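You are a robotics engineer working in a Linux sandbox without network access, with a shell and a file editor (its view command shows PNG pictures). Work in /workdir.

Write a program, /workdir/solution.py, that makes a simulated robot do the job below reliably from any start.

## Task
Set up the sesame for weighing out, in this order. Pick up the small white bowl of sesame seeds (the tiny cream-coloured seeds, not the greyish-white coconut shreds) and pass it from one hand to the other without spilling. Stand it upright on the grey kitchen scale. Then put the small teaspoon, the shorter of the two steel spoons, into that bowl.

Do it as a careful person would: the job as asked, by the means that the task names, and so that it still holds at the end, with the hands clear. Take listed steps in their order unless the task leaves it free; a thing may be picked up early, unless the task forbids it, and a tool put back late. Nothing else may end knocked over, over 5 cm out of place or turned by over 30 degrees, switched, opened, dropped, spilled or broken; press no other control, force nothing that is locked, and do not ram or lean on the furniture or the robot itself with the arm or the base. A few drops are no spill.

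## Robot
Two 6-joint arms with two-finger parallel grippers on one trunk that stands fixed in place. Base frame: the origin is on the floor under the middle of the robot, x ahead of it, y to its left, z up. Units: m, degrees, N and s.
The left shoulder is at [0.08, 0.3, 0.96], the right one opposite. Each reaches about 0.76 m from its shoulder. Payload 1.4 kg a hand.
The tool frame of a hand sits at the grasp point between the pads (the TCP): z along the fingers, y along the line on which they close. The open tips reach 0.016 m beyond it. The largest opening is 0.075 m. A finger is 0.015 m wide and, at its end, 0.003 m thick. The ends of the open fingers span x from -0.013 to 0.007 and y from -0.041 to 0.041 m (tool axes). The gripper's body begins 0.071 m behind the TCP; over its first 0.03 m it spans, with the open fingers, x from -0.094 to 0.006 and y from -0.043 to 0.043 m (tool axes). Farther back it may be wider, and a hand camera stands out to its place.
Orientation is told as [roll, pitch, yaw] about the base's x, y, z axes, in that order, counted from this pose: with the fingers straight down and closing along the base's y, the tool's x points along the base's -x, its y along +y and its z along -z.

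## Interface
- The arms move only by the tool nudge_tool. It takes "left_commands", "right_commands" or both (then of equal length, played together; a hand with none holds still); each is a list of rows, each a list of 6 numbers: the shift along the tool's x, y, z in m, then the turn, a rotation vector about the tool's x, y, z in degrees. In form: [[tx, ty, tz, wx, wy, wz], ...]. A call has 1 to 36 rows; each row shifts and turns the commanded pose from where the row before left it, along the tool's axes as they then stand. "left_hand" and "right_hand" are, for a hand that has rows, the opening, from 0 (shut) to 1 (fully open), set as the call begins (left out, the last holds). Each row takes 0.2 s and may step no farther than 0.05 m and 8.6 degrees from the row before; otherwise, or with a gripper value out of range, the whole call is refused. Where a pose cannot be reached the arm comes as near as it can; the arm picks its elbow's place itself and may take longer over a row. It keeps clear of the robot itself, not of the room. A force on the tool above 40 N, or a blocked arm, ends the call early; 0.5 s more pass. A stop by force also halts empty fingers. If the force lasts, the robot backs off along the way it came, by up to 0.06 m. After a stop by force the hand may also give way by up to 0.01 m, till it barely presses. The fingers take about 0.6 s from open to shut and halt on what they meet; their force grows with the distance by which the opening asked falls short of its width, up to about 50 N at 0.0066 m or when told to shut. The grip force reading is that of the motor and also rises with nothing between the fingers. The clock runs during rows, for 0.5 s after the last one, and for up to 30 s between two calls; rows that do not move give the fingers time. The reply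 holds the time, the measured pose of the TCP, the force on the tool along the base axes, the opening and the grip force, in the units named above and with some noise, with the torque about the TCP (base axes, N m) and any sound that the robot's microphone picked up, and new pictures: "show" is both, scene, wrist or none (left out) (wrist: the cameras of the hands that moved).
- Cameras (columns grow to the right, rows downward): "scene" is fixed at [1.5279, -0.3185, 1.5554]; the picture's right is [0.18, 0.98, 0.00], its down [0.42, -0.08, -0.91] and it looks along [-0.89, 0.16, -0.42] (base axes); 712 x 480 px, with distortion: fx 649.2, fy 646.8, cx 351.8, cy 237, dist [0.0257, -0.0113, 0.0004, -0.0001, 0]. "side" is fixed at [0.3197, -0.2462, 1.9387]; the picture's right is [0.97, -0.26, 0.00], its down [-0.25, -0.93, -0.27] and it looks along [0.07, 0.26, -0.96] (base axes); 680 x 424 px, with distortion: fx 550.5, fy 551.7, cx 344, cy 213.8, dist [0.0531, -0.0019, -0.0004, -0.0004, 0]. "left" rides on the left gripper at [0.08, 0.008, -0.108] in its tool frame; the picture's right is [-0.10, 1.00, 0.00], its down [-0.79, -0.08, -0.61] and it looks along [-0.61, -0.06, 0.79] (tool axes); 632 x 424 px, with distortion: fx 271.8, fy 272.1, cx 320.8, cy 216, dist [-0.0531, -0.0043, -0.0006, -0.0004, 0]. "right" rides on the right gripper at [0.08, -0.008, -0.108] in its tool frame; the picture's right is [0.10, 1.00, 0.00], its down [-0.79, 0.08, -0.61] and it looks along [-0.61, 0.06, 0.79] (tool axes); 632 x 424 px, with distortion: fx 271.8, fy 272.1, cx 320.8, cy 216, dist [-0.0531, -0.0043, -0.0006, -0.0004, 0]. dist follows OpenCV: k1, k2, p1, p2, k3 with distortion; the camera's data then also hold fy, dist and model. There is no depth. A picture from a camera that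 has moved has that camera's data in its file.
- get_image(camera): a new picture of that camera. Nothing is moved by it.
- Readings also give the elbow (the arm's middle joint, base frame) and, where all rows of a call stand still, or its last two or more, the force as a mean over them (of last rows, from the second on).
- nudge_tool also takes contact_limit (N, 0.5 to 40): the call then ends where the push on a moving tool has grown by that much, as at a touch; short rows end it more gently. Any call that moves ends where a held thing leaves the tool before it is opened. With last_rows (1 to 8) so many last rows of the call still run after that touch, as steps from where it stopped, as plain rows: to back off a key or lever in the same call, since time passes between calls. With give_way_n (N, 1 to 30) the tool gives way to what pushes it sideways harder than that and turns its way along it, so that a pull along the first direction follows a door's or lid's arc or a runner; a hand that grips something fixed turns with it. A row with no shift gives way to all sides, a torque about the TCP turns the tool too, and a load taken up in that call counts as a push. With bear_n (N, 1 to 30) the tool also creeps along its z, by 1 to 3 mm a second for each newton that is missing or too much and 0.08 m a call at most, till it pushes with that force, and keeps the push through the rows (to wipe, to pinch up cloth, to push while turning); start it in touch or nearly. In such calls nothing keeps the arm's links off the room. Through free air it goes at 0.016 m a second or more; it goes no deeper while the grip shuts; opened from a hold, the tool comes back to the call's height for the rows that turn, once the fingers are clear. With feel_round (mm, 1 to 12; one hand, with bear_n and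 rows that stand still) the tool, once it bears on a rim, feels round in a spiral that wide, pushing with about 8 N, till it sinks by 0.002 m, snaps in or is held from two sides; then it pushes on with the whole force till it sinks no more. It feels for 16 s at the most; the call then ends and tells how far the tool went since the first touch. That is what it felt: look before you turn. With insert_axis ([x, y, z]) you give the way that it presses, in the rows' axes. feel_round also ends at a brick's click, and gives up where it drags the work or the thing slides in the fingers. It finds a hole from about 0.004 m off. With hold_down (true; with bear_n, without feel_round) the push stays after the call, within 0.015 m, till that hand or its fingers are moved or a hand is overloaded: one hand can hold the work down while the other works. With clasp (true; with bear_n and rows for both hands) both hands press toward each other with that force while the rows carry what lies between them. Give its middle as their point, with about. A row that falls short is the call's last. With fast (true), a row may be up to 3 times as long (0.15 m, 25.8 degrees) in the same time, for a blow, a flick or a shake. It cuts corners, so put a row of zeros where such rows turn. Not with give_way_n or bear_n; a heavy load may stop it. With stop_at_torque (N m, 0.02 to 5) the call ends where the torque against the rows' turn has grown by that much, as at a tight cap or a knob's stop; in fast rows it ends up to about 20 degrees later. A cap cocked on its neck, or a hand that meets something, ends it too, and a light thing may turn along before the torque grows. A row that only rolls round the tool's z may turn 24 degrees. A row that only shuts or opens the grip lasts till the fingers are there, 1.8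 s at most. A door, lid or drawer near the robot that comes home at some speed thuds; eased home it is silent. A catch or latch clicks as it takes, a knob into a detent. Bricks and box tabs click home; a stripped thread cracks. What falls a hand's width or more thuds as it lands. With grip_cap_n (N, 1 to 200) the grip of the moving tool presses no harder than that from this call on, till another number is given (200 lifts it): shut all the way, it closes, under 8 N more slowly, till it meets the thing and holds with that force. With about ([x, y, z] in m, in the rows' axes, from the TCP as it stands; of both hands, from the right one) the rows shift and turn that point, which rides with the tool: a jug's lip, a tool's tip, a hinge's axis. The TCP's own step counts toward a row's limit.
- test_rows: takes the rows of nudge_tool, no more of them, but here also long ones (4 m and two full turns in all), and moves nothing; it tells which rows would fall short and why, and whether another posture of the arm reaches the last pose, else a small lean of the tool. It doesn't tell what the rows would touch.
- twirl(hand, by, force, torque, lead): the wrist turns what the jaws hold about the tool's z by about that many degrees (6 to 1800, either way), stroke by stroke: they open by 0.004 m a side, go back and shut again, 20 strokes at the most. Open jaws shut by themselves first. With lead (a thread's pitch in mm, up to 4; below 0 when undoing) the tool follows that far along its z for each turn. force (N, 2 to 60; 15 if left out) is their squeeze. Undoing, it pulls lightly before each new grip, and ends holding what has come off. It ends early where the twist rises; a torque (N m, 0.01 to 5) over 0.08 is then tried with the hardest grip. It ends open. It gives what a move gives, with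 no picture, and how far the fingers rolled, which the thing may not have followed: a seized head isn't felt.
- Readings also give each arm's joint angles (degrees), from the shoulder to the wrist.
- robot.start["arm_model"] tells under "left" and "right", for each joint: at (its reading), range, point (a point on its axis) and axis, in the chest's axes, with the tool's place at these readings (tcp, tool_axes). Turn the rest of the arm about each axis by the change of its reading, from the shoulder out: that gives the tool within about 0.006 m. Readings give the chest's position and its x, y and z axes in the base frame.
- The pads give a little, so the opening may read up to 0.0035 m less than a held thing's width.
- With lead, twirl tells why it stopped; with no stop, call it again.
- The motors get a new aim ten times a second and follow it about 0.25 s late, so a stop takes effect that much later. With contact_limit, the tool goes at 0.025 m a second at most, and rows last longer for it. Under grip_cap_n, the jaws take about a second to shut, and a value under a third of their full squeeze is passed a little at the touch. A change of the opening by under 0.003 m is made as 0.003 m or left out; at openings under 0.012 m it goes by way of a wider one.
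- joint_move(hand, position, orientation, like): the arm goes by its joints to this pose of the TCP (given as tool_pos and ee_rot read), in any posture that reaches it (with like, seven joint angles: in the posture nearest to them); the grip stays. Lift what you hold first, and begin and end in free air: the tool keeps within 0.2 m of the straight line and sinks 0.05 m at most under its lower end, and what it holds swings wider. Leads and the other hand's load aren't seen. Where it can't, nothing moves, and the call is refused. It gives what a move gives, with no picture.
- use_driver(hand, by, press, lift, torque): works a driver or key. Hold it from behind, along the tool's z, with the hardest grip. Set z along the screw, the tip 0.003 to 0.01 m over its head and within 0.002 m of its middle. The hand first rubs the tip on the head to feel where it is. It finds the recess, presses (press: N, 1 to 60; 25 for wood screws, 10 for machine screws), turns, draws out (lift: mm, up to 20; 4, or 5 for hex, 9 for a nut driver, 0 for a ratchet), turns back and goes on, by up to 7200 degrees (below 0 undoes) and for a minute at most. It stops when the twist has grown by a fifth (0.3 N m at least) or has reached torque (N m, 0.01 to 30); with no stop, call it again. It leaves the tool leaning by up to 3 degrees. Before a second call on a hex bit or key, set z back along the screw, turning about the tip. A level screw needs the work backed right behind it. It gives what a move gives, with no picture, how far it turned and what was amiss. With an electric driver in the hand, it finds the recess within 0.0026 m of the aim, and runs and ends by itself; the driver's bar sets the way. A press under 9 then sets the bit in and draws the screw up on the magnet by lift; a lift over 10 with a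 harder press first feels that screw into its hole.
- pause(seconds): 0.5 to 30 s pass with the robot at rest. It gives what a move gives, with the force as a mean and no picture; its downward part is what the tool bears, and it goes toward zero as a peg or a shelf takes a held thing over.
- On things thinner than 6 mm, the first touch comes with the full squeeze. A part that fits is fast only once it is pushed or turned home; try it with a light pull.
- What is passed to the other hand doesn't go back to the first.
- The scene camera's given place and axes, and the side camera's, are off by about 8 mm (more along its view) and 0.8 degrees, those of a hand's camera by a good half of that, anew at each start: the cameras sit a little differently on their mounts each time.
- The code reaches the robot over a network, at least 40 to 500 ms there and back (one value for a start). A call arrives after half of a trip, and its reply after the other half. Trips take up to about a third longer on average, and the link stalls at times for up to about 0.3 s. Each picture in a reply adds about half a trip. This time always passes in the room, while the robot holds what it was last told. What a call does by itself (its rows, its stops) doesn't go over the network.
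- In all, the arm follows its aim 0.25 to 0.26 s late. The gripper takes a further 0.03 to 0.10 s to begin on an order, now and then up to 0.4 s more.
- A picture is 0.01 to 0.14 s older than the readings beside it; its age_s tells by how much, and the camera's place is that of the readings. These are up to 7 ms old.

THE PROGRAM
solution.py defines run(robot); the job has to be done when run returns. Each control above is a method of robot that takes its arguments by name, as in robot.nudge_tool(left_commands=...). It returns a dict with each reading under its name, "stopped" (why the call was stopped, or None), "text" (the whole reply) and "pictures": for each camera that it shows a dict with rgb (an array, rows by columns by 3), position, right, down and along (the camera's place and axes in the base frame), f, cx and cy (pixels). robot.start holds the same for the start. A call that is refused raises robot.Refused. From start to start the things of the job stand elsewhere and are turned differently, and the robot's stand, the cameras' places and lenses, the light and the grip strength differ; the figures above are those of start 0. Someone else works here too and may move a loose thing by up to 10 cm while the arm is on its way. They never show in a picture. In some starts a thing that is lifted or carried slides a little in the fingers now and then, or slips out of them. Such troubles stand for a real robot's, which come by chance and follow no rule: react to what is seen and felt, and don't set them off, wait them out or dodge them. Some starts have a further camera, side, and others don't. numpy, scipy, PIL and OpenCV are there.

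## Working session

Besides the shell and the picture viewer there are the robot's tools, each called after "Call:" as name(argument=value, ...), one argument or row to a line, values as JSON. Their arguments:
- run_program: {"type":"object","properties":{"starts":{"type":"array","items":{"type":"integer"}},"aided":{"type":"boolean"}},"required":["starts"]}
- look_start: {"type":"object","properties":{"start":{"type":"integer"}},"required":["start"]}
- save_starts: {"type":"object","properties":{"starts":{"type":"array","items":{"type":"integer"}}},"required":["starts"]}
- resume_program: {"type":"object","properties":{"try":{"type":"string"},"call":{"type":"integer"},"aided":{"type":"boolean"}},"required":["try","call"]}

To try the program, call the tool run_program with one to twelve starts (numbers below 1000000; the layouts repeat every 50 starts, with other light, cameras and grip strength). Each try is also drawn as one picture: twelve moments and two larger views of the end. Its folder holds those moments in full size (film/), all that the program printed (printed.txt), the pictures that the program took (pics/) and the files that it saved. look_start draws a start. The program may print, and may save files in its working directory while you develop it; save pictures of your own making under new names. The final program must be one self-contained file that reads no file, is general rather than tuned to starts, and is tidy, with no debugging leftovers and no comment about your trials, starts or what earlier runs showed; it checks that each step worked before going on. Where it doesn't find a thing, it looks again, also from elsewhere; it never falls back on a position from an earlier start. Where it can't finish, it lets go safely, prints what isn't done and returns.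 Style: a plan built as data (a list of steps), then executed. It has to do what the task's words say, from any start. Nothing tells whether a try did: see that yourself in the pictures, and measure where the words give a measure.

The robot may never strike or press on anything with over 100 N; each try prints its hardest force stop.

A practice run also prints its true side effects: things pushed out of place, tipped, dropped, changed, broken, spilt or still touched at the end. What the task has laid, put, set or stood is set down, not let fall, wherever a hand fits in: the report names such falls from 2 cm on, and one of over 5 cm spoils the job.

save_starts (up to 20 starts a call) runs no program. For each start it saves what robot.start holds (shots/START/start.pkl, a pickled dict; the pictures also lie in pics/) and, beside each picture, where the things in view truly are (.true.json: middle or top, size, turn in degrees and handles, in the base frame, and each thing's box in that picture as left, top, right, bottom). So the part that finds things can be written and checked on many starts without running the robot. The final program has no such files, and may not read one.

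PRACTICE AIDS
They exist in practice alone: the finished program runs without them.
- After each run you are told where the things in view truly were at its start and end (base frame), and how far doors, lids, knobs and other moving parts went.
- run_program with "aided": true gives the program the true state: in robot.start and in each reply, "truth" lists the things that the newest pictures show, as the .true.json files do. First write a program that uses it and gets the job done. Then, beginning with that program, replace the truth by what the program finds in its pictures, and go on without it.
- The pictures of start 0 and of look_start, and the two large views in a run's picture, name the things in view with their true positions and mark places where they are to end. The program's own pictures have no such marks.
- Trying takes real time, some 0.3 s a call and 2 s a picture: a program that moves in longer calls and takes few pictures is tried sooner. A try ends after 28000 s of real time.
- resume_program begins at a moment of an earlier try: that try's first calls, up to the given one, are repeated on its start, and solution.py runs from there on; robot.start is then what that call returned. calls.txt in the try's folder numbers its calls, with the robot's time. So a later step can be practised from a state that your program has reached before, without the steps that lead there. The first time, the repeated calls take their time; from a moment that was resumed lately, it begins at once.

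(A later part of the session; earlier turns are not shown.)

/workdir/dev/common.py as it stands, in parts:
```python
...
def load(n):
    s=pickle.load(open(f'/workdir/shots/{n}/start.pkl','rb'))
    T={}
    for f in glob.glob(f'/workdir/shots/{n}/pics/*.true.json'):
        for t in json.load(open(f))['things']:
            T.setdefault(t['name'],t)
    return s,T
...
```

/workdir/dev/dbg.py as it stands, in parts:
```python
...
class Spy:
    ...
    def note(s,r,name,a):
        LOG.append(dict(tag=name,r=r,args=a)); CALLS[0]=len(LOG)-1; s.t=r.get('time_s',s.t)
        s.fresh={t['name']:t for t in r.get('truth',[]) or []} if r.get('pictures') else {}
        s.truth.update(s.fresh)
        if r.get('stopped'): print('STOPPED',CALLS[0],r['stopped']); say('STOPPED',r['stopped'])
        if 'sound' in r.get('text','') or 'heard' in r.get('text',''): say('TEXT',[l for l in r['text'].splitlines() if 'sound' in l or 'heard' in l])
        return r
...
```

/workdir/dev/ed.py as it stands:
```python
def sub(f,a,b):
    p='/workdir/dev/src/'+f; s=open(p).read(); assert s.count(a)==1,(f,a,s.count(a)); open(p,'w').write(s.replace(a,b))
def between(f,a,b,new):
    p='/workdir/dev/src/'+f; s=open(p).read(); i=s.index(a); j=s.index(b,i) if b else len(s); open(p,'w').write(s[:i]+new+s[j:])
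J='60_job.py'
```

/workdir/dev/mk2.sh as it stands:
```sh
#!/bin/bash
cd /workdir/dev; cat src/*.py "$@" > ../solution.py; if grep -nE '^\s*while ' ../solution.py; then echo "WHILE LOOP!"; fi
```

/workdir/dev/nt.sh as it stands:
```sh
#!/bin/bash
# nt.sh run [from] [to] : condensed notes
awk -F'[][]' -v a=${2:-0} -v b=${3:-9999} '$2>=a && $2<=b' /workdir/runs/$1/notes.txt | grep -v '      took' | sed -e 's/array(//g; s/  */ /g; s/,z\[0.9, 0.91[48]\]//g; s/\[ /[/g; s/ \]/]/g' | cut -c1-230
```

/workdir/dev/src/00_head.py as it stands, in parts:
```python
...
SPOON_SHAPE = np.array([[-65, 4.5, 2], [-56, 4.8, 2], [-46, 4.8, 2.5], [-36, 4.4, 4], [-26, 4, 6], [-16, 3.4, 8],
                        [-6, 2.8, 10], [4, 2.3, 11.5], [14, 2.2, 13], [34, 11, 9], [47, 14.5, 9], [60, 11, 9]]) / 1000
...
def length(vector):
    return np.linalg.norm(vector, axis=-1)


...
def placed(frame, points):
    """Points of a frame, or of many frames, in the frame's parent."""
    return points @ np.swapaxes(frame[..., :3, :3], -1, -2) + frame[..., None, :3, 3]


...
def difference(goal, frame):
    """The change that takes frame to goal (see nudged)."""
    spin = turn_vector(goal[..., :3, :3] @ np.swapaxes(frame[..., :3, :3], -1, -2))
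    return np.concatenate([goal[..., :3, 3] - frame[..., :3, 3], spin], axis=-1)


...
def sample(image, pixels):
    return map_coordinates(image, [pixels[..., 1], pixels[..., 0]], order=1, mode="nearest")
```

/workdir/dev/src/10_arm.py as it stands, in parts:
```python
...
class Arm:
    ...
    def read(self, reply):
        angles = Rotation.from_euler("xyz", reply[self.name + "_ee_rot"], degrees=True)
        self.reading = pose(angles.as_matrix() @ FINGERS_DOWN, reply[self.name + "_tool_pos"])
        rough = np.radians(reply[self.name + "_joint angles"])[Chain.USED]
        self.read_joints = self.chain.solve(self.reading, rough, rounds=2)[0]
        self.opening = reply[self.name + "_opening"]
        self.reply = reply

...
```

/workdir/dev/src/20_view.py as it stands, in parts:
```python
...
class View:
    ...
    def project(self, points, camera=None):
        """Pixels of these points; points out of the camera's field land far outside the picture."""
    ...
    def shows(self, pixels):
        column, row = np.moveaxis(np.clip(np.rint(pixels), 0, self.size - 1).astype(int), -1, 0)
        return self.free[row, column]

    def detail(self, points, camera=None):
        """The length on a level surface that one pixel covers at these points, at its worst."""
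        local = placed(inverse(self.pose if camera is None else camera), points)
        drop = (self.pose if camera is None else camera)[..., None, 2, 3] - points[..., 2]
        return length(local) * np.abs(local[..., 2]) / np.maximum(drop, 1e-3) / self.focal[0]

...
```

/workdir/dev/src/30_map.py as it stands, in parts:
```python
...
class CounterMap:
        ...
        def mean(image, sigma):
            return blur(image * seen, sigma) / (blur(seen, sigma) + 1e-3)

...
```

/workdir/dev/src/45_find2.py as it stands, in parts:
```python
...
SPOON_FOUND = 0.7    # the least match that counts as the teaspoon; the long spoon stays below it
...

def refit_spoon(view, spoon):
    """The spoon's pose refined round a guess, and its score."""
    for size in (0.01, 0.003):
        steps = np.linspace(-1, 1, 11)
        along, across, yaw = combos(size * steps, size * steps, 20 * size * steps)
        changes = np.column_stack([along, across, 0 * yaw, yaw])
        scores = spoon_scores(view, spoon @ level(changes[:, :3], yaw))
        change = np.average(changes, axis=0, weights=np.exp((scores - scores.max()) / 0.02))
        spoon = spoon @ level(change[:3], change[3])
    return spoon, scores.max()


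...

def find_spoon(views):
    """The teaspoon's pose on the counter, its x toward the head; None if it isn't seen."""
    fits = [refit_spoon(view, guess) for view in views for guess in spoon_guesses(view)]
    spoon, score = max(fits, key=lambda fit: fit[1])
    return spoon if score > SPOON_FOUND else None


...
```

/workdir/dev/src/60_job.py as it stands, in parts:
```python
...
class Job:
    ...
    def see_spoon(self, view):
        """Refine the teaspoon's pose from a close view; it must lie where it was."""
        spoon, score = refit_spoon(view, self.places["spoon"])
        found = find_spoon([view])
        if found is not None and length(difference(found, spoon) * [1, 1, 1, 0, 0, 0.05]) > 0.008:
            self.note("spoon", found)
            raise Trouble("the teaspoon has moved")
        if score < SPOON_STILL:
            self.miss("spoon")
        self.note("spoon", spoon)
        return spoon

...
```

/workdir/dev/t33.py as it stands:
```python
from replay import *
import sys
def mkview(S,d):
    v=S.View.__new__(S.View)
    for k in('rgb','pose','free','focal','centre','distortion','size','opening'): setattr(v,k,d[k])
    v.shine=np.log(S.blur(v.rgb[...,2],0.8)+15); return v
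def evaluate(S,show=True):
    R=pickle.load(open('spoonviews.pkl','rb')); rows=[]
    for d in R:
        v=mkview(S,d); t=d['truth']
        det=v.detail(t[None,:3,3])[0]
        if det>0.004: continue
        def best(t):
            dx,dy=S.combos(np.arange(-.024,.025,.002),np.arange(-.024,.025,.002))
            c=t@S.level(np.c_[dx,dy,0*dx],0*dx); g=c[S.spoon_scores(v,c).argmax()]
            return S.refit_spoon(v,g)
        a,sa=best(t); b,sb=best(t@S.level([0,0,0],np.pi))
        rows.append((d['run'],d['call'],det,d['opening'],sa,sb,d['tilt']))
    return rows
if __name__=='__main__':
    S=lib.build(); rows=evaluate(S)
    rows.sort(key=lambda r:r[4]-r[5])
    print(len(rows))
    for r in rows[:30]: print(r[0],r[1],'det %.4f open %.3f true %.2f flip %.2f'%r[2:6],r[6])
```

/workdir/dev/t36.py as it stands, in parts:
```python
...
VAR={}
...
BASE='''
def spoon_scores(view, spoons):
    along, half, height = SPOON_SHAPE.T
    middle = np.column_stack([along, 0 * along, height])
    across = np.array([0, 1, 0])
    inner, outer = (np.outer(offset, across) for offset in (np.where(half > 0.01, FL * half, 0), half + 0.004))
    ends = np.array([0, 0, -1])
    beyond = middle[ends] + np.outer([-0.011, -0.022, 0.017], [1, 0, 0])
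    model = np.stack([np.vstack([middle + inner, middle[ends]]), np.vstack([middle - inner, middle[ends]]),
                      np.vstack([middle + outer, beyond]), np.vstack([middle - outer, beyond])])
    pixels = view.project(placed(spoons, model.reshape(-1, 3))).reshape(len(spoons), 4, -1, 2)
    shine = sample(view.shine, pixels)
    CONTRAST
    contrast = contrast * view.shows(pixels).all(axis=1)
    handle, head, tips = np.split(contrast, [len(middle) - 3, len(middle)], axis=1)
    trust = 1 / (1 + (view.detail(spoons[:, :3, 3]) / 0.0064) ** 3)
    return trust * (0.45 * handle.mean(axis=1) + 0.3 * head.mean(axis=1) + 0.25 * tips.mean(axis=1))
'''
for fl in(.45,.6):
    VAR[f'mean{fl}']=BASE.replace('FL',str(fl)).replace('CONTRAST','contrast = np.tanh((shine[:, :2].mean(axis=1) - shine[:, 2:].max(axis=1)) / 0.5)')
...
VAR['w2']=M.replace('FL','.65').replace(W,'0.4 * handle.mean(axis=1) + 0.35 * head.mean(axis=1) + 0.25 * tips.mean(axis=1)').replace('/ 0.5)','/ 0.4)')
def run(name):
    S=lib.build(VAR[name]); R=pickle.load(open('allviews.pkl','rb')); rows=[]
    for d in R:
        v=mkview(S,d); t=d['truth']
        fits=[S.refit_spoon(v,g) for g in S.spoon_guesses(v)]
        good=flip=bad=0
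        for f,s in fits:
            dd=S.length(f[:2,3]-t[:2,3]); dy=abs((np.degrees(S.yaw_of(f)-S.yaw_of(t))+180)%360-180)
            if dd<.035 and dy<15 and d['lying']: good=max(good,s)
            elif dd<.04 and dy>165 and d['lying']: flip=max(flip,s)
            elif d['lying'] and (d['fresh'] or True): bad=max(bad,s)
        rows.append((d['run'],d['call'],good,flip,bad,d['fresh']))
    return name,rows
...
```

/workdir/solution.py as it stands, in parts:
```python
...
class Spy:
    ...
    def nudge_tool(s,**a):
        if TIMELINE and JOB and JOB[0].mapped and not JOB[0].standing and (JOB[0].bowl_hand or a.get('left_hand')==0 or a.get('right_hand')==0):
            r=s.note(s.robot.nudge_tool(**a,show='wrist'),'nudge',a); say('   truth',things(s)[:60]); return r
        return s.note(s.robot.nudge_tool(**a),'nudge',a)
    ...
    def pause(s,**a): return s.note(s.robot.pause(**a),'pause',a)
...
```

```bash
cd /workdir/dev; python - <<'EOF'
s=open('t36.py').read()
s=s.replace("def run(name):","""MIR='''
def spoon_scores(view, spoons):
    along, half, height = np.vstack([SPOON_SHAPE, SPOON_SHAPE[-3:] * [-1, 1, 1]]).T
    middle = np.column_stack([along, 0 * along, height])
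    inner, outer = (np.outer(offset, [0, 1, 0]) for offset in (np.where(half > 0.01, FL * half, 0), half + 0.004))
    ends = middle[[0, 0, -4]]
    beyond = ends + np.outer([-0.011, -0.022, 0.017], [1, 0, 0])
    model = np.vstack([middle + inner, ends, middle - inner, ends, middle + outer, beyond, middle - outer, beyond])
    pixels = view.project(placed(spoons, model)).reshape(len(spoons), 4, -1, 2)
    shine = sample(view.shine, pixels)
    contrast = np.tanh((shine[:, :2].min(axis=1) - shine[:, 2:].max(axis=1)) / 0.4) * view.shows(pixels).all(axis=1)
    handle, head, second_head, tips = (part.mean(axis=1) for part in np.split(contrast, [-9, -6, -3], axis=1))
    trust = 1 / (1 + (view.detail(spoons[:, :3, 3]) / 0.0064) ** 3)
    return trust * (0.4 * handle + 0.35 * head + 0.25 * tips - PEN * np.maximum(second_head, 0))
'''
VAR['m1']=MIR.replace('FL','.65').replace('PEN','.3')
VAR['m2']=MIR.replace('FL','.65').replace('PEN','.6')
def run(name):""")
open('t36.py','w').write(s)
EOF
export OMP_NUM_THREADS=1 OPENBLAS_NUM_THREADS=1; time timeout 570 python t36.py m1 m2; cat > t37.py <<'EOF'
import pickle,sys
for n in sys.argv[1:]:
    rows=pickle.load(open(f'/tmp/sv_{n}.pkl','rb')); print(n)
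    for r in sorted(rows,key=lambda r:-r[4])[:5]: print('  bad',r[0],r[1],'%.2f %.2f %.2f'%r[2:5],r[5])
    for r in sorted([r for r in rows if r[3]>.5],key=lambda r:r[2]-r[3])[:5]: print('  flip',r[0],r[1],'%.2f %.2f %.2f'%r[2:5],r[5])
    runs={}
    for r in rows:
        if r[1]<42: runs[r[0]]=max(runs.get(r[0],0),r[2])
    print('  survey best',[round(v,2) for v in sorted(runs.values())])
EOF
python t37.py old m1 m2
```

```text
m1 good> [(0.5, 165), (0.55, 159), (0.6, 150), (0.65, 142), (0.7, 130)] flipmax [0.72 0.73 0.74 0.74] flip wins [0.35 0.55] bad [0.57 0.58 0.58 0.58 0.61 0.62 0.66 0.7 ]
m2 good> [(0.5, 165), (0.55, 159), (0.6, 150), (0.65, 142), (0.7, 130)] flipmax [0.72 0.73 0.74 0.74] flip wins [0.35 0.55] bad [0.57 0.58 0.58 0.58 0.61 0.62 0.66 0.7 ]
old
  bad 016_start15 94 0.85 0.00 0.77 True
  bad 016_start7 70 0.00 0.00 0.73 True
  bad 016_start7 81 0.00 0.00 0.71 True
  bad 015_start9 10 0.67 0.00 0.65 True
  bad 016_start12 16 0.81 0.55 0.64 True
  flip 008_start10 20 0.00 0.61 0.49 True
  flip 016_start17 7 0.00 0.53 0.52 True
  flip 008_start10 16 0.00 0.52 0.42 True
  flip 016_start15 10 0.53 0.67 0.36 True
  flip 016_start15 114 0.76 0.88 0.56 True
  survey best [np.float64(0.9), np.float64(0.91), np.float64(0.92), np.float64(0.92), np.float64(0.93), np.float64(0.94), np.float64(0.94), np.float64(0.94), np.float64(0.95), np.float64(0.95), np.float64(0.95), np.float64(0.95), np.float64(0.95), np.float64(0.95), np.float64(0.95), np.float64(0.96), np.float64(0.96), np.float64(0.96), np.float64(0.96), np.float64(0.96)]
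m1
  bad 016_start15 94 0.89 0.00 0.70 True
  bad 008_start0 93 0.98 0.00 0.66 True
  bad 016_start7 81 0.00 0.00 0.62 True
  bad 016_start7 70 0.00 0.00 0.61 True
  bad 015_start6 20 0.63 0.00 0.58 True
  flip 016_start15 10 0.00 0.55 0.40 True
  flip 016_start15 114 0.77 0.74 0.32 True
  flip 016_start15 126 0.79 0.74 0.29 True
  flip 016_start15 150 0.79 0.73 0.35 True
  flip 015_start9 10 0.72 0.65 0.31 True
  survey best [np.float64(0.94), np.float64(0.94), np.float64(0.94), np.float64(0.94), np.float64(0.95), np.float64(0.95), np.float64(0.95), np.float64(0.95), np.float64(0.96), np.float64(0.96), np.float64(0.96), np.float64(0.96), np.float64(0.96), np.float64(0.96), np.float64(0.97), np.float64(0.97), np.float64(0.97), np.float64(0.97), np.float64(0.97), np.float64(0.98)]
m2
  bad 016_start15 94 0.89 0.00 0.70 True
  bad 008_start0 93 0.98 0.00 0.66 True
  bad 016_start7 81 0.00 0.00 0.62 True
  bad 016_start7 70 0.00 0.00 0.61 True
  bad 015_start6 20 0.63 0.00 0.58 True
  flip 016_start15 10 0.00 0.55 0.40 True
  flip 016_start15 114 0.77 0.74 0.32 True
  flip 016_start15 126 0.79 0.74 0.29 True
  flip 016_start15 150 0.79 0.73 0.35 True
  flip 015_start9 10 0.72 0.65 0.31 True
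  survey best [np.float64(0.94), np.float64(0.94), np.float64(0.94), np.float64(0.94), np.float64(0.95), np.float64(0.95), np.float64(0.95), np.float64(0.95), np.float64(0.96), np.float64(0.96), np.float64(0.96), np.float64(0.96), np.float64(0.96), np.float64(0.96), np.float64(0.97), np.float64(0.97), np.float64(0.97), np.float64(0.97), np.float64(0.97), np.float64(0.98)]
real	1m55.204s
user	3m32.114s
sys	0m13.665s
```

```bash
cd /workdir/dev; python - <<'EOF'
from ed import *
between('45_find2.py','def spoon_scores(','def refit_spoon(','''def spoon_scores(view, spoons):
    """How well the teaspoon's outline, at each of these poses, parts bright steel from dark stone."""
    along, half, height = SPOON_SHAPE.T
    middle = np.column_stack([along, 0 * along, height])
    inner, outer = (np.outer(offset, [0, 1, 0]) for offset in (0.65 * half * (half > 0.01), half + 0.004))
    ends = middle[[0, 0, -1]]
    beyond = ends + np.outer([-0.011, -0.022, 0.017], [1, 0, 0])
    model = np.vstack([middle + inner, ends, middle - inner, ends, middle + outer, beyond, middle - outer, beyond])
    pixels = view.project(placed(spoons, model)).reshape(len(spoons), 4, -1, 2)
    steel, stone = np.split(sample(view.shine, pixels), 2, axis=1)
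    contrast = np.tanh((steel.min(axis=1) - stone.max(axis=1)) / 0.4) * view.shows(pixels).all(axis=1)
    handle, head, tips = (part.mean(axis=1) for part in np.split(contrast, [-6, -3], axis=1))
    trust = 1 / (1 + (view.detail(spoons[:, :3, 3]) / 0.0064) ** 3)
    return trust * (0.4 * handle + 0.35 * head + 0.25 * tips)


''')
sub('45_find2.py','def find_spoon(views):','def find_spoon(views, least=SPOON_FOUND):')
sub('45_find2.py','return spoon if score > SPOON_FOUND else None','return spoon if score > least else None')
sub(J,'''        found = find_spoon([view])
        if found is not None and length(difference(found, spoon) * [1, 1, 1, 0, 0, 0.05]) > 0.008:
            self.note("spoon", found)
''','''        better = find_spoon([view], max(SPOON_FOUND, score + 0.1))
        if better is not None:
            self.note("spoon", better)
''')
EOF
python - <<'EOF'
import pickle
for run,a,b in(('016_start15',98,102),('016_start13',87,94)):
    L=pickle.load(open(f'/workdir/runs/{run}/log.pkl','rb'))
    for i in range(a,b):
        e=L[i]; r=e['r']; h='left' if any(k.startswith('left') for k in e['args']) else 'right'
        print(run,i,e['tag'],{k:(len(v) if isinstance(v,list) else v) for k,v in e['args'].items()},r.get('time_s'),[(r.get(h+'_tool_pos'),r.get(h+'_opening'),r.get(h+'_gripper_force')) for h in('left','right')],r.get('stopped'))
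        print('   ',[l for l in r['text'].splitlines() if not l.split(':')[0].startswith(('left','right','chest','time'))][:4])
EOF
./nt.sh 016_start13 78 112; ls /workdir/runs/016_start13 /workdir/runs/016_start13/film
```

```text
016_start15 98 nudge {'left_commands': 7} 239.6 [([0.4191, 0.0901, 0.9194], 0.0204, 0.1), ([0.3723, -0.3847, 1.1177], 0.028, 0.0)] None
    []
016_start15 99 nudge {'left_commands': 5, 'left_hand': 0.0} 241.6 [([0.4194, 0.0899, 0.9194], 0.0056, 59.1), ([0.3723, -0.3847, 1.1178], 0.028, 0.1)] None
    []
016_start15 100 nudge {'left_commands': 9} 244.2 [([0.4197, 0.0895, 0.9666], 0.0056, 58.6), ([0.3723, -0.3847, 1.1179], 0.028, 0.0)] None
    []
016_start15 101 pause {'seconds': 0.5} 245.4 [([0.4197, 0.0895, 0.9667], 0.0, 41.5), ([0.3723, -0.3848, 1.1179], 0.028, 0.1)] None
    []
016_start13 87 pause {'seconds': 0.5} 230.1 [([0.4341, 0.1896, 0.9443], 0.0205, 0.0), ([0.3563, -0.3942, 1.1074], 0.0283, 0.0)] None
    []
016_start13 88 image {'camera': 'left'} None [(None, None, None), (None, None, None)] None
    ['taken']
016_start13 89 nudge {'left_commands': 8} 233.4 [([0.4355, 0.1869, 0.9254], 0.0205, 0.0), ([0.3562, -0.3942, 1.1076], 0.0283, 0.1)] None
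    []
016_start13 90 nudge {'left_commands': 5, 'left_hand': 0.0} 235.5 [([0.4366, 0.1866, 0.9256], 0.0064, 56.4), ([0.3562, -0.3943, 1.1077], 0.0283, 0.1)] None
    []
016_start13 91 nudge {'left_commands': 9} 238.3 [([0.4355, 0.1854, 0.9699], 0.0, 38.1), ([0.3564, -0.394, 1.1077], 0.0283, 0.0)] stopped in row 7 (left hand): the held thing left the tool; the commanded pose is now the measured one
    ['stopped in row 7 (left hand): the held thing left the tool; the commanded pose is now the measured one']
016_start13 92 pause {'seconds': 0.5} 239.9 [([0.4355, 0.1854, 0.9699], 0.0, 38.7), ([0.3564, -0.394, 1.1078], 0.0283, 0.0)] None
    []
016_start13 93 pause {'seconds': 0.5} 241.4 [([0.4355, 0.1854, 0.9699], 0.0, 38.5), ([0.3564, -0.394, 1.1078], 0.0283, 0.2)] None
    []
[78] grip 0.028 r p=[0.4738 -0.1663 0.9498] q=[9 21 90 43 75 33] F=[2.0, 0.6, 0.4] o=0.0283
[79] glide r p=[0.4711 -0.176 0.9926] q=[8 20 83 53 75 32] F=[-1.0, 0.2, -3.0] o=0.0283 err=[0.3 1. 2.3] [0.2 0.1 0.]
[81] look left True drift [-2.2 -0.1 -4.2] [0.6 0.2 -0.5] bowl=[0.49, -0.14, 0.943],y-149.0,t0,z[0.918, 0.967] scale=[0.492, -0.141, 0.909],y50.0,t0 teaspoon=[0.421, 0.208, 0.907],y135.0,t0
[81] see_bowl True 1.0 [0.4964 -0.1196 0.9665] tilt [0. 0.]
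[81] ===== pick up the teaspoon t 211.7
[82] travel r p=[0.3684 -0.382 1.1115] q=[-15 0 76 75 90 0] F=[0.2, 1.0, -2.0] o=0.0283
[83] travel l p=[0.4017 0.2374 0.9706] q=[6 2 106 47 72 -34] F=[2.6, -0.3, 1.5] o=0.075
[85] look left True drift [1.2 0.4 0.2] [-0.3 -0.2 -0.1] bowl=[0.49, -0.14, 0.943],y-149.0,t0,z[0.918, 0.967] scale=[0.492, -0.141, 0.909],y50.0,t0 teaspoon=[0.421, 0.208, 0.907],y135.0,t0
[85] note spoon ([0.4135, 0.2243, 0.9]), 136)
[85] see_spoon 0.72
[86] glide l p=[0.4259 0.2096 0.9362] q=[10 9 106 40 74 -30] F=[-3.4, 1.0, -0.7] o=0.0205 err=[2.3 0.2 0.9] [-0.1 -0.5 -0.3]
[88] look left True drift [1.6 2.6 0.7] [-0.2 -0.1 0.3] bowl=[0.49, -0.14, 0.943],y-149.0,t0,z[0.918, 0.967] scale=[0.492, -0.141, 0.909],y50.0,t0 teaspoon=[0.421, 0.208, 0.907],y135.0,t0
[89] glide l p=[0.4279 0.2091 0.9178] q=[11 10 109 35 74 -31] F=[0.2, -0.6, 2.4] o=0.0205 err=[0.4 0.7 -0.7] [-0. -0.4 0.3]
[89] settle l p=[0.4279 0.2091 0.9178] q=[11 10 109 35 74 -31] F=[0.2, -0.6, 2.4] o=0.0205 err=[0.4 0.7 -0.7] [-0. -0.4 0.3]
[90] grip 0.0 l p=[0.429 0.2088 0.9179] q=[11 10 109 35 74 -31] F=[0.2, 0.9, 2.7] o=0.0064
[91] STOPPED stopped in row 7 (left hand): the held thing left the tool; the commanded pose is now the measured one
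[91] RAISED Trouble('the left arm was stopped: stopped in row 7 (left hand): the held thing left the tool; the commanded pose is now the measured one') 
[93] ===== find the teaspoon t 241.4
[94] travel l p=[0.3681 0.3821 1.1158] q=[-15 0 75 76 90 0] F=[1.9, -0.5, 0.7] o=0.0
[95] travel l p=[0.377 0.1038 1.202] q=[50 -1 73 71 119 -94] F=[0.9, 0.5, 0.5] o=0.075
[97] look left True drift [-2.6 -1.6 -3.6] [0.5 -0.2 -0.5] bowl=[0.49, -0.14, 0.943],y-149.0,t0,z[0.918, 0.967] scale=[0.492, -0.141, 0.909],y50.0,t0 teaspoon=[0.425, 0.205, 0.907],y134.0,t18,z[0.896, 0.919]
[97] note spoon ([0.4185, 0.2222, 0.9]), 133)
[97] ===== pick up the teaspoon t 256.2
[98] travel l p=[0.4079 0.2369 0.9713] q=[5 4 104 49 71 -37] F=[-0.1, -0.6, 1.7] o=0.075
[100] look left True drift [1. 0.5 1.] [-0.3 -0.2 -0.1] bowl=[0.49, -0.14, 0.943],y-149.0,t0,z[0.918, 0.967] scale=[0.492, -0.141, 0.909],y50.0,t0 teaspoon=[0.425, 0.205, 0.907],y134.0,t18,z[0.896, 0.919]
[100] note spoon ([0.4165, 0.2215, 0.9]), 132)
[100] see_spoon 0.95
[101] glide l p=[0.4283 0.2069 0.9374] q=[10 10 105 40 72 -34] F=[-0.4, 1.1, 1.0] o=0.0199 err=[2.1 -0.8 -0.3] [0.1 0. -0.2]
[103] look left True drift [1.7 2.7 0.9] [-0.2 -0.1 0.2] bowl=[0.49, -0.14, 0.943],y-149.0,t0,z[0.918, 0.967] scale=[0.492, -0.141, 0.909],y50.0,t0 teaspoon=[0.425, 0.205, 0.907],y134.0,t18,z[0.896, 0.919]
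[104] glide l p=[0.4297 0.2065 0.918] q=[11 11 108 37 73 -34] F=[-1.6, 1.3, 2.3] o=0.0199 err=[0.7 -0.4 -0.9] [-0.1 -0.3 -0.2]
[104] settle l p=[0.4297 0.2065 0.918] q=[11 11 108 37 73 -34] F=[-1.6, 1.3, 2.3] o=0.0199 err=[0.7 -0.4 -0.9] [-0.1 -0.3 -0.2]
[105] grip 0.0 l p=[0.4299 0.2062 0.9181] q=[11 11 108 36 73 -33] F=[0.0, 1.2, 2.4] o=0.0059
[107] ===== put the teaspoon into the bowl t 279.8
[108] travel l p=[0.5384 -0.1356 1.0433] q=[43 47 43 30 96 18] F=[-5.5, 5.1, -2.1] o=0.0016
[110] look left True drift [0.4 2.6 -6.2] [0.9 0.2 -0.8] bowl=[0.49, -0.14, 0.943],y-149.0,t0,z[0.918, 0.967] scale=[0.492, -0.141, 0.909],y50.0,t0 teaspoon=[0.519, -0.154, 1.019],y163.0,t108,z[0.985, 1.054]
[111] travel r p=[0.4447 -0.252 1.2261] q=[13 11 44 77 96 -34] F=[-3.4, -1.4, -5.3] o=0.075
/workdir/runs/016_start13:
cal.pkl
calls.txt
film
film.png
log.pkl
notes.txt
pics
printed.txt
solution.py

/workdir/runs/016_start13/film:
00_0s.png
01_20s.png
02_43s.png
03_57s.png
04_80s.png
05_115s.png
06_148s.png
07_178s.png
08_218s.png
09_246s.png
10_294s.png
11_349s.png
```

```bash
cd /workdir/dev; ./nt.sh 016_start13 110 140 | cut -c1-260; python - <<'EOF'
import pickle,glob
for p in sorted(glob.glob('/workdir/runs/01[56]_*')+glob.glob('/workdir/runs/009_*')):
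    notes=open(p+'/notes.txt').read().splitlines()
    L=pickle.load(open(p+'/log.pkl','rb'))
    on=False; out=[]
    import re
    for n in notes:
        c=int(n[1:n.index(']')])
        if '=====' in n: on='teaspoon' in n
        if on and ' grip 0.0 ' in n:
            h='left' if ' grip 0.0 l' in n else 'right'
            seq=[]
            for e in L[c:c+16]:
                if e['tag']!='image':
                    if e['args'].get(h+'_hand',0)>0: break
                    seq.append(round(e['r'][h+'_opening']*1e4))
                else:
                    for t in e['r'].get('truth',[]):
                        if t['name']=='teaspoon': seq.append(f"t{t.get('tilt')}")
            t0=[t.get('tilt') for e in L[:c] for t in (e['r'].get('truth') or []) if t['name']=='teaspoon' and e['r'].get('pictures')][-1]
            print(p[-11:],c,h[0],'tilt0',t0,seq)
        if 'spoon grasp z' in n: print('     ',n)
EOF
```

```text
[110] look left True drift [0.4 2.6 -6.2] [0.9 0.2 -0.8] bowl=[0.49, -0.14, 0.943],y-149.0,t0,z[0.918, 0.967] scale=[0.492, -0.141, 0.909],y50.0,t0 teaspoon=[0.519, -0.154, 1.019],y163.0,t108,z[0.985, 1.054]
[111] travel r p=[0.4447 -0.252 1.2261] q=[13 11 44 77 96 -34] F=[-3.4, -1.4, -5.3] o=0.075
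[113] look right True drift [-0. 0.3 -0.6] [0.3 0.1 0.] bowl=[0.49, -0.14, 0.943],y-149.0,t0,z[0.918, 0.967] scale=[0.492, -0.141, 0.909],y50.0,t0 teaspoon=[0.519, -0.154, 1.019],y163.0,t108,z[0.984, 1.054]
[113] see_bowl True 1.0 [0.4963 -0.1202 0.9665] tilt [0. 0.]
[114] glide l p=[0.5398 -0.1346 0.9928] q=[43 45 56 18 96 19] F=[6.4, -6.2, 1.5] o=0.0016 err=[0.6 0.9 7.3] [-0.7 -0.5 0.1]
[117] settle l p=[0.5403 -0.1341 0.9974] q=[43 45 57 17 96 19] F=[1.4, -1.8, -1.2] o=0.0016 err=[0.1 0.4 0.7] [0.1 0. -0.]
[118] glide l p=[0.5403 -0.1341 0.9924] q=[43 44 59 15 96 19] F=[6.2, -5.1, 1.4] o=0.0016 err=[0.1 0.4 -0.3] [0.3 0.4 0.1]
[119] note spoon ([0.5294, -0.1342, 0.9676]), 159)
[120] grip 0.022 l p=[0.5395 -0.1342 0.9927] q=[43 44 59 15 96 19] F=[-0.6, 0.0, -1.9] o=0.0215
[121] note spoon ([0.5481, -0.14 , 0.984]), 159)
[121] ===== check the result and clear the hands t 313.2
[122] travel l p=[0.3697 0.3824 1.1135] q=[-15 0 75 76 90 0] F=[2.8, 0.4, 2.3] o=0.0215
[123] travel r p=[0.3692 -0.38 1.1077] q=[-15 -1 77 74 90 0] F=[3.1, -0.7, 3.1] o=0.075
[125] travel r p=[0.395 -0.0339 1.1463] q=[57 12 74 64 129 -93] F=[-1.0, -3.7, -2.5] o=0.075
[127] look right True drift [0.4 0.5 -2.1] [0.1 0.3 0.1] bowl=[0.49, -0.14, 0.943],y-149.0,t0,z[0.918, 0.967] scale=[0.492, -0.141, 0.909],y50.0,t0 teaspoon=[0.522, -0.157, 0.967],y162.0,t104,z[0.94, 0.995]
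[127] note scale ([0.499, -0.123, 0.918]), 51)
[127] see_bowl True 0.99 [0.4955 -0.1203 0.9665] tilt [0. 0.]
[127] spoon_in_bowl 0.72
[129] travel r p=[0.3681 -0.3814 1.1067] q=[-15 0 77 75 90 0] F=[0.1, 0.0, -1.2] o=0.075
/009_start1 111 r tilt0 0 [65, 65, 65, 65, 65, 't33', 65, 65, 't33', 65, 65, 65, 65, 65, 65]
/009_start2 121 r tilt0 0 [12, 12, 12]
/009_start2 138 r tilt0 13 [62, 62, 62, 62, 62, 't31', 62, 62, 62, 't31', 62, 62, 66, 66]
/009_start3 97 r tilt0 0 [0, 0, 0]
/009_start3 131 l tilt0 13 [19, 18, 18, 18, 18, 't49', 18, 18, 't49', 18, 18, 18, 18]
/009_start4 93 l tilt0 0 [70, 70, 70, 70, 70, 't27', 70, 70, 't27', 70, 70, 70]
/009_start5 99 l tilt0 0 [61, 61, 61, 61, 61, 't38', 61, 61, 't38', 61, 61, 61]
/009_start6 93 l tilt0 0 [58, 58, 58, 58, 58, 't52', 58, 58, 't52', 58, 58, 58]
/015_start4 90 l tilt0 0 [62, 62, 62, 62, 62, 62, 't27', 62, 62, 't27', 62, 62, 62]
/015_start5 118 l tilt0 0 [68, 68, 68, 68, 68, 't50', 68, 68, 't51', 68, 68, 68, 68]
/015_start6 99 l tilt0 13 [56, 56, 56, 56, 56, 't69', 56, 56, 't69', 56, 54, 54]
/015_start9 94 l tilt0 0 [57, 57, 57, 57, 57, 't1', 57, 57, 57, 57, 57]
/015_start9 119 r tilt0 0 [57, 57, 57, 57, 57, 't43', 57, 57, 't43', 57, 57, 57]
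016_start11 101 l tilt0 0 [65, 65, 65, 65, 65, 65, 't27', 65, 65, 't27', 65, 65, 65, 65, 65, 65]
016_start12 92 r tilt0 0 [64, 64, 64, 64, 64, 64, 't27', 64, 64, 't27', 64, 64, 64, 64]
016_start13 90 l tilt0 0 [64, 0, 0, 0, 0]
016_start13 105 l tilt0 18 [59, 59, 59, 16, 16, 't108', 16, 16, 't108', 16, 16, 16, 16, 16, 16]
016_start14 111 l tilt0 0 [63, 63, 63, 63, 63, 't31', 63, 63, 't31', 63, 63, 63]
016_start15 99 l tilt0 13 [56, 56, 0, 0, 0, 0, 0, 0, 0]
016_start16 97 r tilt0 0 [59, 59, 59, 59, 59, 't37', 59, 59, 't37', 59, 59, 59]
016_start17 91 r tilt0 0 [60, 60, 60, 60, 60, 60, 't41', 60, 60, 60, 't41', 60, 60, 60, 60]
/016_start7 91 r tilt0 0 [59, 59, 59, 59, 59, 't42', 59, 59, 't42', 59, 59, 59]
```

```bash
cd /workdir; cat > dev/e4.py <<'EOF'
import numpy as np, faulthandler, sys
from scipy.spatial.transform import Rotation
faulthandler.dump_traceback_later(600,exit=True,file=sys.__stderr__)
CAP=10
def run(robot):
    def show(tag,r):
        t=[(x['centre'],x.get('yaw'),x.get('tilt')) for x in (r.get('truth') or []) if x['name']=='teaspoon'] if r.get('pictures') else ''
        print(tag,r['time_s'],r['left_opening'],r['left_gripper_force'],r['stopped'],t)
    r=robot.nudge_tool(left_commands=[[0]*6]*7,left_hand=0.0,grip_cap_n=CAP,show='wrist'); show('grip',r)
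    R=Rotation.from_euler('xyz',r['left_ee_rot'],degrees=True).as_matrix()@np.diag([-1,1,-1.])
    up=R.T@[0,0,1.]
    r=robot.nudge_tool(left_commands=[[*(up*.008),0,0,0]]*7+[[0]*6],show='wrist'); show('lift',r)
    for k in range(4):
        robot.pause(seconds=8)
        r=robot.nudge_tool(left_commands=[[*(up*.01),0,0,0]]*4+[[*(-up*.01),0,0,0]]*4+[[0]*6],show='wrist'); show('wait',r)
EOF
cp dev/e4.py solution.py; sed -n 95,101p runs/016_start15/calls.txt | cut -c1-120;  sed -n 102,107p runs/016_start13/calls.txt | cut -c1-120
```

```text
95 235.4 s nudge_tool
96 236.7 s pause
97 237.0 s get_image
98 239.6 s nudge_tool
99 241.6 s nudge_tool
100 244.2 s nudge_tool
101 245.4 s pause
102 270.4 s pause
103 270.8 s get_image
104 273.5 s nudge_tool
105 275.7 s nudge_tool
106 278.4 s nudge_tool
107 279.8 s pause
```

Call:
resume_program(
  try="016_start15",
  call=98,
  aided=true,
)

```text
start 15: the program crashed; ended at 254 s after 3 calls; force stops 0; side effects: teaspoon is still touched; picture: runs/017_start15/film.png
truly, at the start (base frame, m): sesame bowl middle [0.687, 0.014, 0.925], turned -90.0 degrees; kitchen scale middle [0.47, -0.144, 0.909], turned -92.0 degrees; teaspoon middle [0.47, 0.083, 0.907], turned 78.0 degrees; kitchen scale tare button middle [0.382, -0.195, 0.919], slid to -0.0 (shut 0.0, open 0.002); walnut piece middle [0.654, 0.136, 0.93], turned -79.0 degrees; walnut piece middle [0.674, 0.154, 0.929], turned -87.0 degrees; walnut piece middle [0.682, 0.169, 0.932], turned -64.0 degrees; walnut half middle [0.664, 0.119, 0.93], turned -99.0 degrees; right island unit drawer middle [0.602, -0.55, 0.779], slid to 0.0 (shut 0.0, open 0.475); walnut half middle [0.677, 0.133, 0.933], turned -91.0 degrees; hob power key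 middle [0.684, -0.46, 0.906], slid to -0.0 (shut 0.0, open 0.002); walnut piece middle [0.692, 0.166, 0.925], turned -88.0 degrees; walnut piece middle [0.693, 0.156, 0.927], turned -65.0 degrees; walnut piece middle [0.672, 0.099, 0.927], turned -66.0 degrees; walnut bowl middle [0.694, 0.129, 0.925], turned -90.0 degrees; walnut piece middle [0.708, 0.155, 0.927], turned -91.0 degrees
truly, at the end (base frame, m): sesame bowl middle [0.473, -0.145, 0.943], turned -137.0 degrees; kitchen scale middle [0.47, -0.144, 0.909], turned -92.0 degrees; teaspoon middle [0.418, 0.115, 0.95], turned 86.0 degrees; walnut piece middle [0.654, 0.136, 0.93], turned -79.0 degrees; walnut half middle [0.664, 0.119, 0.93], turned -99.0 degrees; walnut piece middle [0.672, 0.099, 0.927], turned -66.0 degrees; walnut half middle [0.677, 0.133, 0.933], turned -91.0 degrees; walnut piece middle [0.674, 0.154, 0.929], turned -87.0 degrees; walnut piece middle [0.682, 0.094, 0.926], turned -89.0 degrees; walnut half middle [0.687, 0.11, 0.932], turned -99.0 degrees; kitchen scale tare button middle [0.382, -0.195, 0.919], slid to -0.0 (shut 0.0, open 0.002); walnut piece middle [0.682, 0.169, 0.932], turned -64.0 degrees; walnut bowl middle [0.694, 0.129, 0.925], turned -90.0 degrees; walnut piece middle [0.693, 0.156, 0.927], turned -65.0 degrees; walnut piece middle [0.699, 0.132, 0.929], turned -97.0 degrees; walnut piece middle [0.692, 0.166, 0.925], turned -88.0 degrees
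truly, parts that move: kitchen scale tare button slides from 0 (shut) to 2 (open) mm: -0 at the start, -0 to -0 on the way, -0 at the end; right island unit drawer slides from 0 (shut) to 475 (open) mm: 0 at the start, 0 to 0 on the way, 0 at the end; hob power key slides from 0 (shut) to 2 (open) mm: -0 at the start, -0 to -0 on the way, -0 at the end; hob minus key slides from 0 (shut) to 2 (open) mm: -0 at the start, -0 to -0 on the way, -0 at the end; hob plus key slides from 0 (shut) to 2 (open) mm: -0 at the start, -0 to -0 on the way, -0 at the end; hob one zone key slides from 0 (shut) to 2 (open) mm: -0 at the start, -0 to -0 on the way, -0 at the end
grip 242.5 0.006 44.6 None [([0.42, 0.115, 0.907], 86.0, 13)]
lift 245.1 0.0068 12.4 None [([0.417, 0.116, 0.949], 86.0, 12)]
Timeout (0:10:00)!
Thread 0x00007f4d0c69e780 (most recent call first):
  File "solution.py", line 14 in run
  File "<frozen runpy>", line 88 in _run_code
  File "<frozen runpy>", line 203 in _run_module_as_main
```

Call:
resume_program(
  try="016_start13",
  call=104,
  aided=true,
)

```text
start 13: the program ran to its end; ended at 327 s after 10 calls; force stops 0; side effects: teaspoon is still touched; picture: runs/018_start13/film.png
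truly, at the start (base frame, m): sesame bowl middle [0.687, 0.114, 0.925], turned -90.0 degrees; kitchen scale middle [0.492, -0.141, 0.909], turned 50.0 degrees; teaspoon middle [0.421, 0.208, 0.907], turned 135.0 degrees; kitchen scale tare button middle [0.593, -0.155, 0.919], slid to -0.0 (shut 0.0, open 0.002); right island unit drawer middle [0.602, -0.45, 0.779], slid to 0.0 (shut 0.0, open 0.475); walnut piece middle [0.654, 0.236, 0.93], turned -79.0 degrees; walnut piece middle [0.66, 0.237, 0.926], turned -87.0 degrees; walnut half middle [0.664, 0.219, 0.93], turned -99.0 degrees; walnut half middle [0.67, 0.236, 0.922], turned 44.0 degrees; walnut piece middle [0.674, 0.254, 0.929], turned -87.0 degrees; walnut half middle [0.677, 0.233, 0.933], turned -91.0 degrees; walnut half middle [0.681, 0.233, 0.911], turned -97.0 degrees; walnut piece middle [0.682, 0.269, 0.932], turned -64.0 degrees; walnut piece middle [0.682, 0.245, 0.918], turned 143.0 degrees; walnut piece middle [0.672, 0.199, 0.927], turned -66.0 degrees; hob power key middle [0.684, -0.36, 0.906], slid to -0.0 (shut 0.0, open 0.002)
truly, at the end (base frame, m): sesame bowl middle [0.49, -0.14, 0.943], turned -149.0 degrees; kitchen scale middle [0.492, -0.141, 0.909], turned 50.0 degrees; teaspoon middle [0.422, 0.202, 0.957], turned 132.0 degrees; walnut piece middle [0.654, 0.236, 0.93], turned -79.0 degrees; walnut half middle [0.664, 0.219, 0.93], turned -99.0 degrees; walnut piece middle [0.66, 0.237, 0.926], turned -87.0 degrees; walnut piece middle [0.672, 0.199, 0.927], turned -66.0 degrees; walnut half middle [0.67, 0.236, 0.922], turned 44.0 degrees; walnut half middle [0.677, 0.233, 0.933], turned -91.0 degrees; walnut piece middle [0.674, 0.254, 0.929], turned -87.0 degrees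; walnut piece middle [0.682, 0.194, 0.926], turned -89.0 degrees; walnut half middle [0.687, 0.21, 0.932], turned -99.0 degrees; walnut half middle [0.681, 0.233, 0.911], turned -97.0 degrees; walnut piece middle [0.682, 0.245, 0.918], turned 143.0 degrees; walnut piece middle [0.692, 0.194, 0.929], turned -79.0 degrees; walnut piece middle [0.682, 0.269, 0.932], turned -64.0 degrees
truly, parts that move: kitchen scale tare button slides from 0 (shut) to 2 (open) mm: -0 at the start, -0 to -0 on the way, -0 at the end; right island unit drawer slides from 0 (shut) to 475 (open) mm: 0 at the start, 0 to 0 on the way, 0 at the end; hob power key slides from 0 (shut) to 2 (open) mm: -0 at the start, -0 to -0 on the way, -0 at the end; hob minus key slides from 0 (shut) to 2 (open) mm: -0 at the start, -0 to -0 on the way, -0 at the end; hob plus key slides from 0 (shut) to 2 (open) mm: -0 at the start, -0 to -0 on the way, -0 at the end; hob one zone key slides from 0 (shut) to 2 (open) mm: -0 at the start, -0 to -0 on the way, -0 at the end; hob two zone key slides from 0 (shut) to 2 (open) mm: -0 at the start, -0 to -0 on the way, -0 at the end; hob three zone key slides from 0 (shut) to 2 (open) mm: -0 at the start, -0 to -0 on the way, -0 at the end
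grip 276.6 0.0068 11.6 None [([0.424, 0.204, 0.907], 132.0, 14)]
lift 279.4 0.0068 11.8 None [([0.423, 0.204, 0.949], 132.0, 15)]
wait 291.1 0.0068 11.7 None [([0.423, 0.203, 0.956], 132.0, 15)]
wait 302.9 0.0068 11.6 None [([0.421, 0.203, 0.954], 132.0, 15)]
wait 314.8 0.0068 11.7 None [([0.423, 0.202, 0.957], 132.0, 15)]
wait 326.5 0.0068 11.5 None [([0.422, 0.202, 0.957], 132.0, 15)]
```

```bash
cd /workdir/dev; ./mk2.sh dbg.py; ./nt.sh 016_start14 60 105 | cut -c1-240; cat ../runs/016_start14/printed.txt
```

```text
[60] ===== stand the bowl on the scale t 135.5
[61] travel l p=[0.3673 0.3822 1.1141] q=[-15 0 75 76 90 0] F=[2.3, -1.1, 3.2] o=0.0275
[62] glide r p=[0.375 -0.2122 0.9751] q=[3 4 105 53 67 11] F=[4.2, 0.6, -0.8] o=0.0047 err=[-2. 0.8 1.6] [0.5 0.2 -0.1]
[62] settle r p=[0.375 -0.2122 0.9751] q=[3 4 105 53 67 11] F=[4.2, 0.6, -0.8] o=0.0047 err=[-2. 0.8 1.6] [0.5 0.2 -0.1]
[63] travel l p=[0.4251 -0.0493 1.1802] q=[52 27 39 64 101 -59] F=[-5.2, 7.4, -9.2] o=0.0751
[65] look left True drift [-2. -1.2 -4.9] [0.9 -0.4 -0.2] bowl=[0.375, -0.168, 0.965],y-162.0,t2,z[0.938, 0.992] scale=[0.374, -0.167, 0.909],y178.0,t0 teaspoon=[0.375, 0.189, 0.907],y173.0,t0
[66] see_bowl True 0.99 [0.3818 -0.1624 0.9885] tilt [-0.2 2.3]
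[66] RAISED Trouble('the scale is not where it was') 
[68] ===== find the scale t 158.6
[69] travel l p=[0.3677 0.3811 1.1122] q=[-15 0 76 76 90 0] F=[2.7, -0.7, 2.8] o=0.0751
[70] travel l p=[0.3636 -0.0094 1.2728] q=[59 15 39 69 111 -66] F=[0.0, 2.0, -3.1] o=0.0751
[72] look left True drift [-4.1 -3.7 -5.5] [1. -0.5 -0.3] bowl=[0.374, -0.168, 0.965],y-162.0,t2,z[0.938, 0.991] scale=[0.374, -0.167, 0.909],y178.0,t0 teaspoon=[0.375, 0.189, 0.907],y173.0,t0
[72] note scale ([0.379, -0.162, 0.918]), 177)
[72] ===== stand the bowl on the scale t 173.6
[73] travel l p=[0.3675 0.3813 1.1141] q=[-15 0 75 76 90 0] F=[1.8, 0.5, 2.5] o=0.0751
[74] glide r p=[0.3718 -0.211 0.9717] q=[3 4 106 52 66 11] F=[3.9, 0.1, -1.7] o=0.0047 err=[-0. -0.4 1.3] [0.6 -0.1 -0.3]
[74] settle r p=[0.3718 -0.211 0.9717] q=[3 4 106 52 66 11] F=[3.9, 0.1, -1.7] o=0.0047 err=[-0. -0.4 1.3] [0.6 -0.1 -0.3]
[75] travel l p=[0.424 -0.05 1.1805] q=[52 27 40 64 101 -58] F=[-1.8, 3.0, -2.7] o=0.0751
[77] look left True drift [-0.8 -1. -5.] [0.9 -0.1 -0.3] bowl=[0.372, -0.166, 0.963],y-161.0,t0,z[0.938, 0.988] scale=[0.374, -0.167, 0.909],y178.0,t0 teaspoon=[0.375, 0.189, 0.907],y173.0,t0
[78] see_bowl True 0.98 [0.379 -0.1617 0.9868] tilt [0.4 0.6]
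[78] RAISED Trouble('the scale is not where it was') 
[80] ===== find the scale t 196.6
[81] travel l p=[0.3672 0.3813 1.1132] q=[-15 -1 76 76 90 0] F=[1.9, 0.7, 2.3] o=0.0751
[82] travel l p=[0.3629 -0.0084 1.2749] q=[59 15 39 69 111 -66] F=[-0.7, 2.8, -5.0] o=0.0751
[84] look left True drift [-4.4 -3.6 -5.7] [1.1 -0.6 -0.4] bowl=[0.371, -0.167, 0.963],y-161.0,t0,z[0.938, 0.988] scale=[0.374, -0.167, 0.909],y178.0,t0 teaspoon=[0.375, 0.189, 0.907],y173.0,t0
[84] note scale ([0.379, -0.162, 0.918]), 177)
[84] ===== stand the bowl on the scale t 211.7
[85] travel l p=[0.3661 0.3805 1.1132] q=[-15 -1 76 76 90 0] F=[0.4, -1.4, 1.1] o=0.0751
[86] glide r p=[0.3712 -0.212 0.971] q=[3 4 107 52 65 10] F=[2.9, 0.1, -1.6] o=0.0047 err=[0.4 0.5 1.6] [0.6 -0.4 -0.2]
[86] settle r p=[0.3712 -0.212 0.971] q=[3 4 107 52 65 10] F=[2.9, 0.1, -1.6] o=0.0047 err=[0.4 0.5 1.6] [0.6 -0.4 -0.2]
[87] travel l p=[0.4258 -0.0512 1.1755] q=[52 27 41 63 101 -58] F=[-1.9, 3.6, -2.8] o=0.0751
[89] look left True drift [-1.1 -1.1 -5.5] [1. -0.3 -0.2] bowl=[0.371, -0.167, 0.962],y-161.0,t0,z[0.937, 0.988] scale=[0.374, -0.167, 0.909],y178.0,t0 teaspoon=[0.375, 0.189, 0.907],y173.0,t0
[90] see_bowl True 0.98 [0.3779 -0.1628 0.9861] tilt [0.3 0.8]
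[90] note scale ([0.379, -0.162, 0.918]), 0)
[91] glide r p=[0.3715 -0.2115 0.9593] q=[3 4 109 49 65 11] F=[0.6, 0.1, -0.6] o=0.0047 err=[0.4 0.5 -0.5] [0.6 0. 0.]
[91] settle r p=[0.3715 -0.2115 0.9593] q=[3 4 109 49 65 11] F=[0.6, 0.1, -0.6] o=0.0047 err=[0.4 0.5 -0.5] [0.6 0. 0.]
[92] glide r p=[0.3727 -0.2103 0.9506] q=[3 4 111 47 65 11] F=[1.4, 0.5, -0.2] o=0.0047 err=[-0.8 -0.7 -0.8] [0.2 -0.1 -0.1]
[93] glide r p=[0.3727 -0.2107 0.9499] q=[2 4 111 46 64 11] F=[1.4, 1.0, 1.4] o=0.0047 err=[-0.7 -0.3 -0.1] [-0.4 -0.1 -0.]
[93] note bowl ([0.379 , -0.162 , 0.9665]), -70)
[95] grip 0.028 r p=[0.3724 -0.2104 0.9494] q=[2 4 111 46 64 11] F=[-0.5, 0.7, 0.7] o=0.0275
[96] glide r p=[0.3718 -0.2189 0.9918] q=[1 3 102 57 64 9] F=[0.7, 1.3, -2.4] o=0.0275 err=[0.6 -0.7 2.7] [0.4 -0. -0.1]
[98] look left True drift [-1.3 -1.1 -5.5] [0.9 -0.2 -0.3] bowl=[0.373, -0.167, 0.943],y-161.0,t0,z[0.918, 0.967] scale=[0.374, -0.167, 0.909],y179.0,t0 teaspoon=[0.375, 0.189, 0.907],y173.0,t0
[98] see_bowl True 1.0 [0.3798 -0.1619 0.9665] tilt [0. 0.]
[98] ===== pick up the teaspoon t 245.9
[99] travel r p=[0.3687 -0.3807 1.1135] q=[-14 0 76 75 90 0] F=[0.0, 1.3, -3.3] o=0.0275
[100] travel l p=[0.3562 0.196 0.972] q=[20 -8 116 43 95 11] F=[0.9, -1.7, 0.8] o=0.0751
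[102] look left True drift [-0.1 0. -0.5] [-0.2 -0. -0.3] bowl=[0.373, -0.167, 0.943],y-161.0,t0,z[0.918, 0.967] scale=[0.374, -0.167, 0.909],y179.0,t0 teaspoon=[0.375, 0.189, 0.907],y173.0,t0
[102] note spoon ([0.3785, 0.1942, 0.9]), 174)
[102] see_spoon 0.94
[103] glide l p=[0.3946 0.1907 0.9351] q=[20 2 115 35 97 12] F=[-3.2, 0.8, -0.7] o=0.02 err=[4.5 1.2 2.] [-0.2 -0.5 -0.2]
[105] look left True drift [-0.3 0. 0.2] [-0.2 0. -0.3] bowl=[0.373, -0.167, 0.943],y-161.0,t0,z[0.918, 0.967] scale=[0.374, -0.167, 0.909],y179.0,t0 teaspoon=[0.375, 0.189, 0.907],y173.0,t0
Could not stand the bowl on the scale: the scale is not where it was.
Could not stand the bowl on the scale: the scale is not where it was.
Done: the sesame bowl stands on the scale with the teaspoon in it.
```

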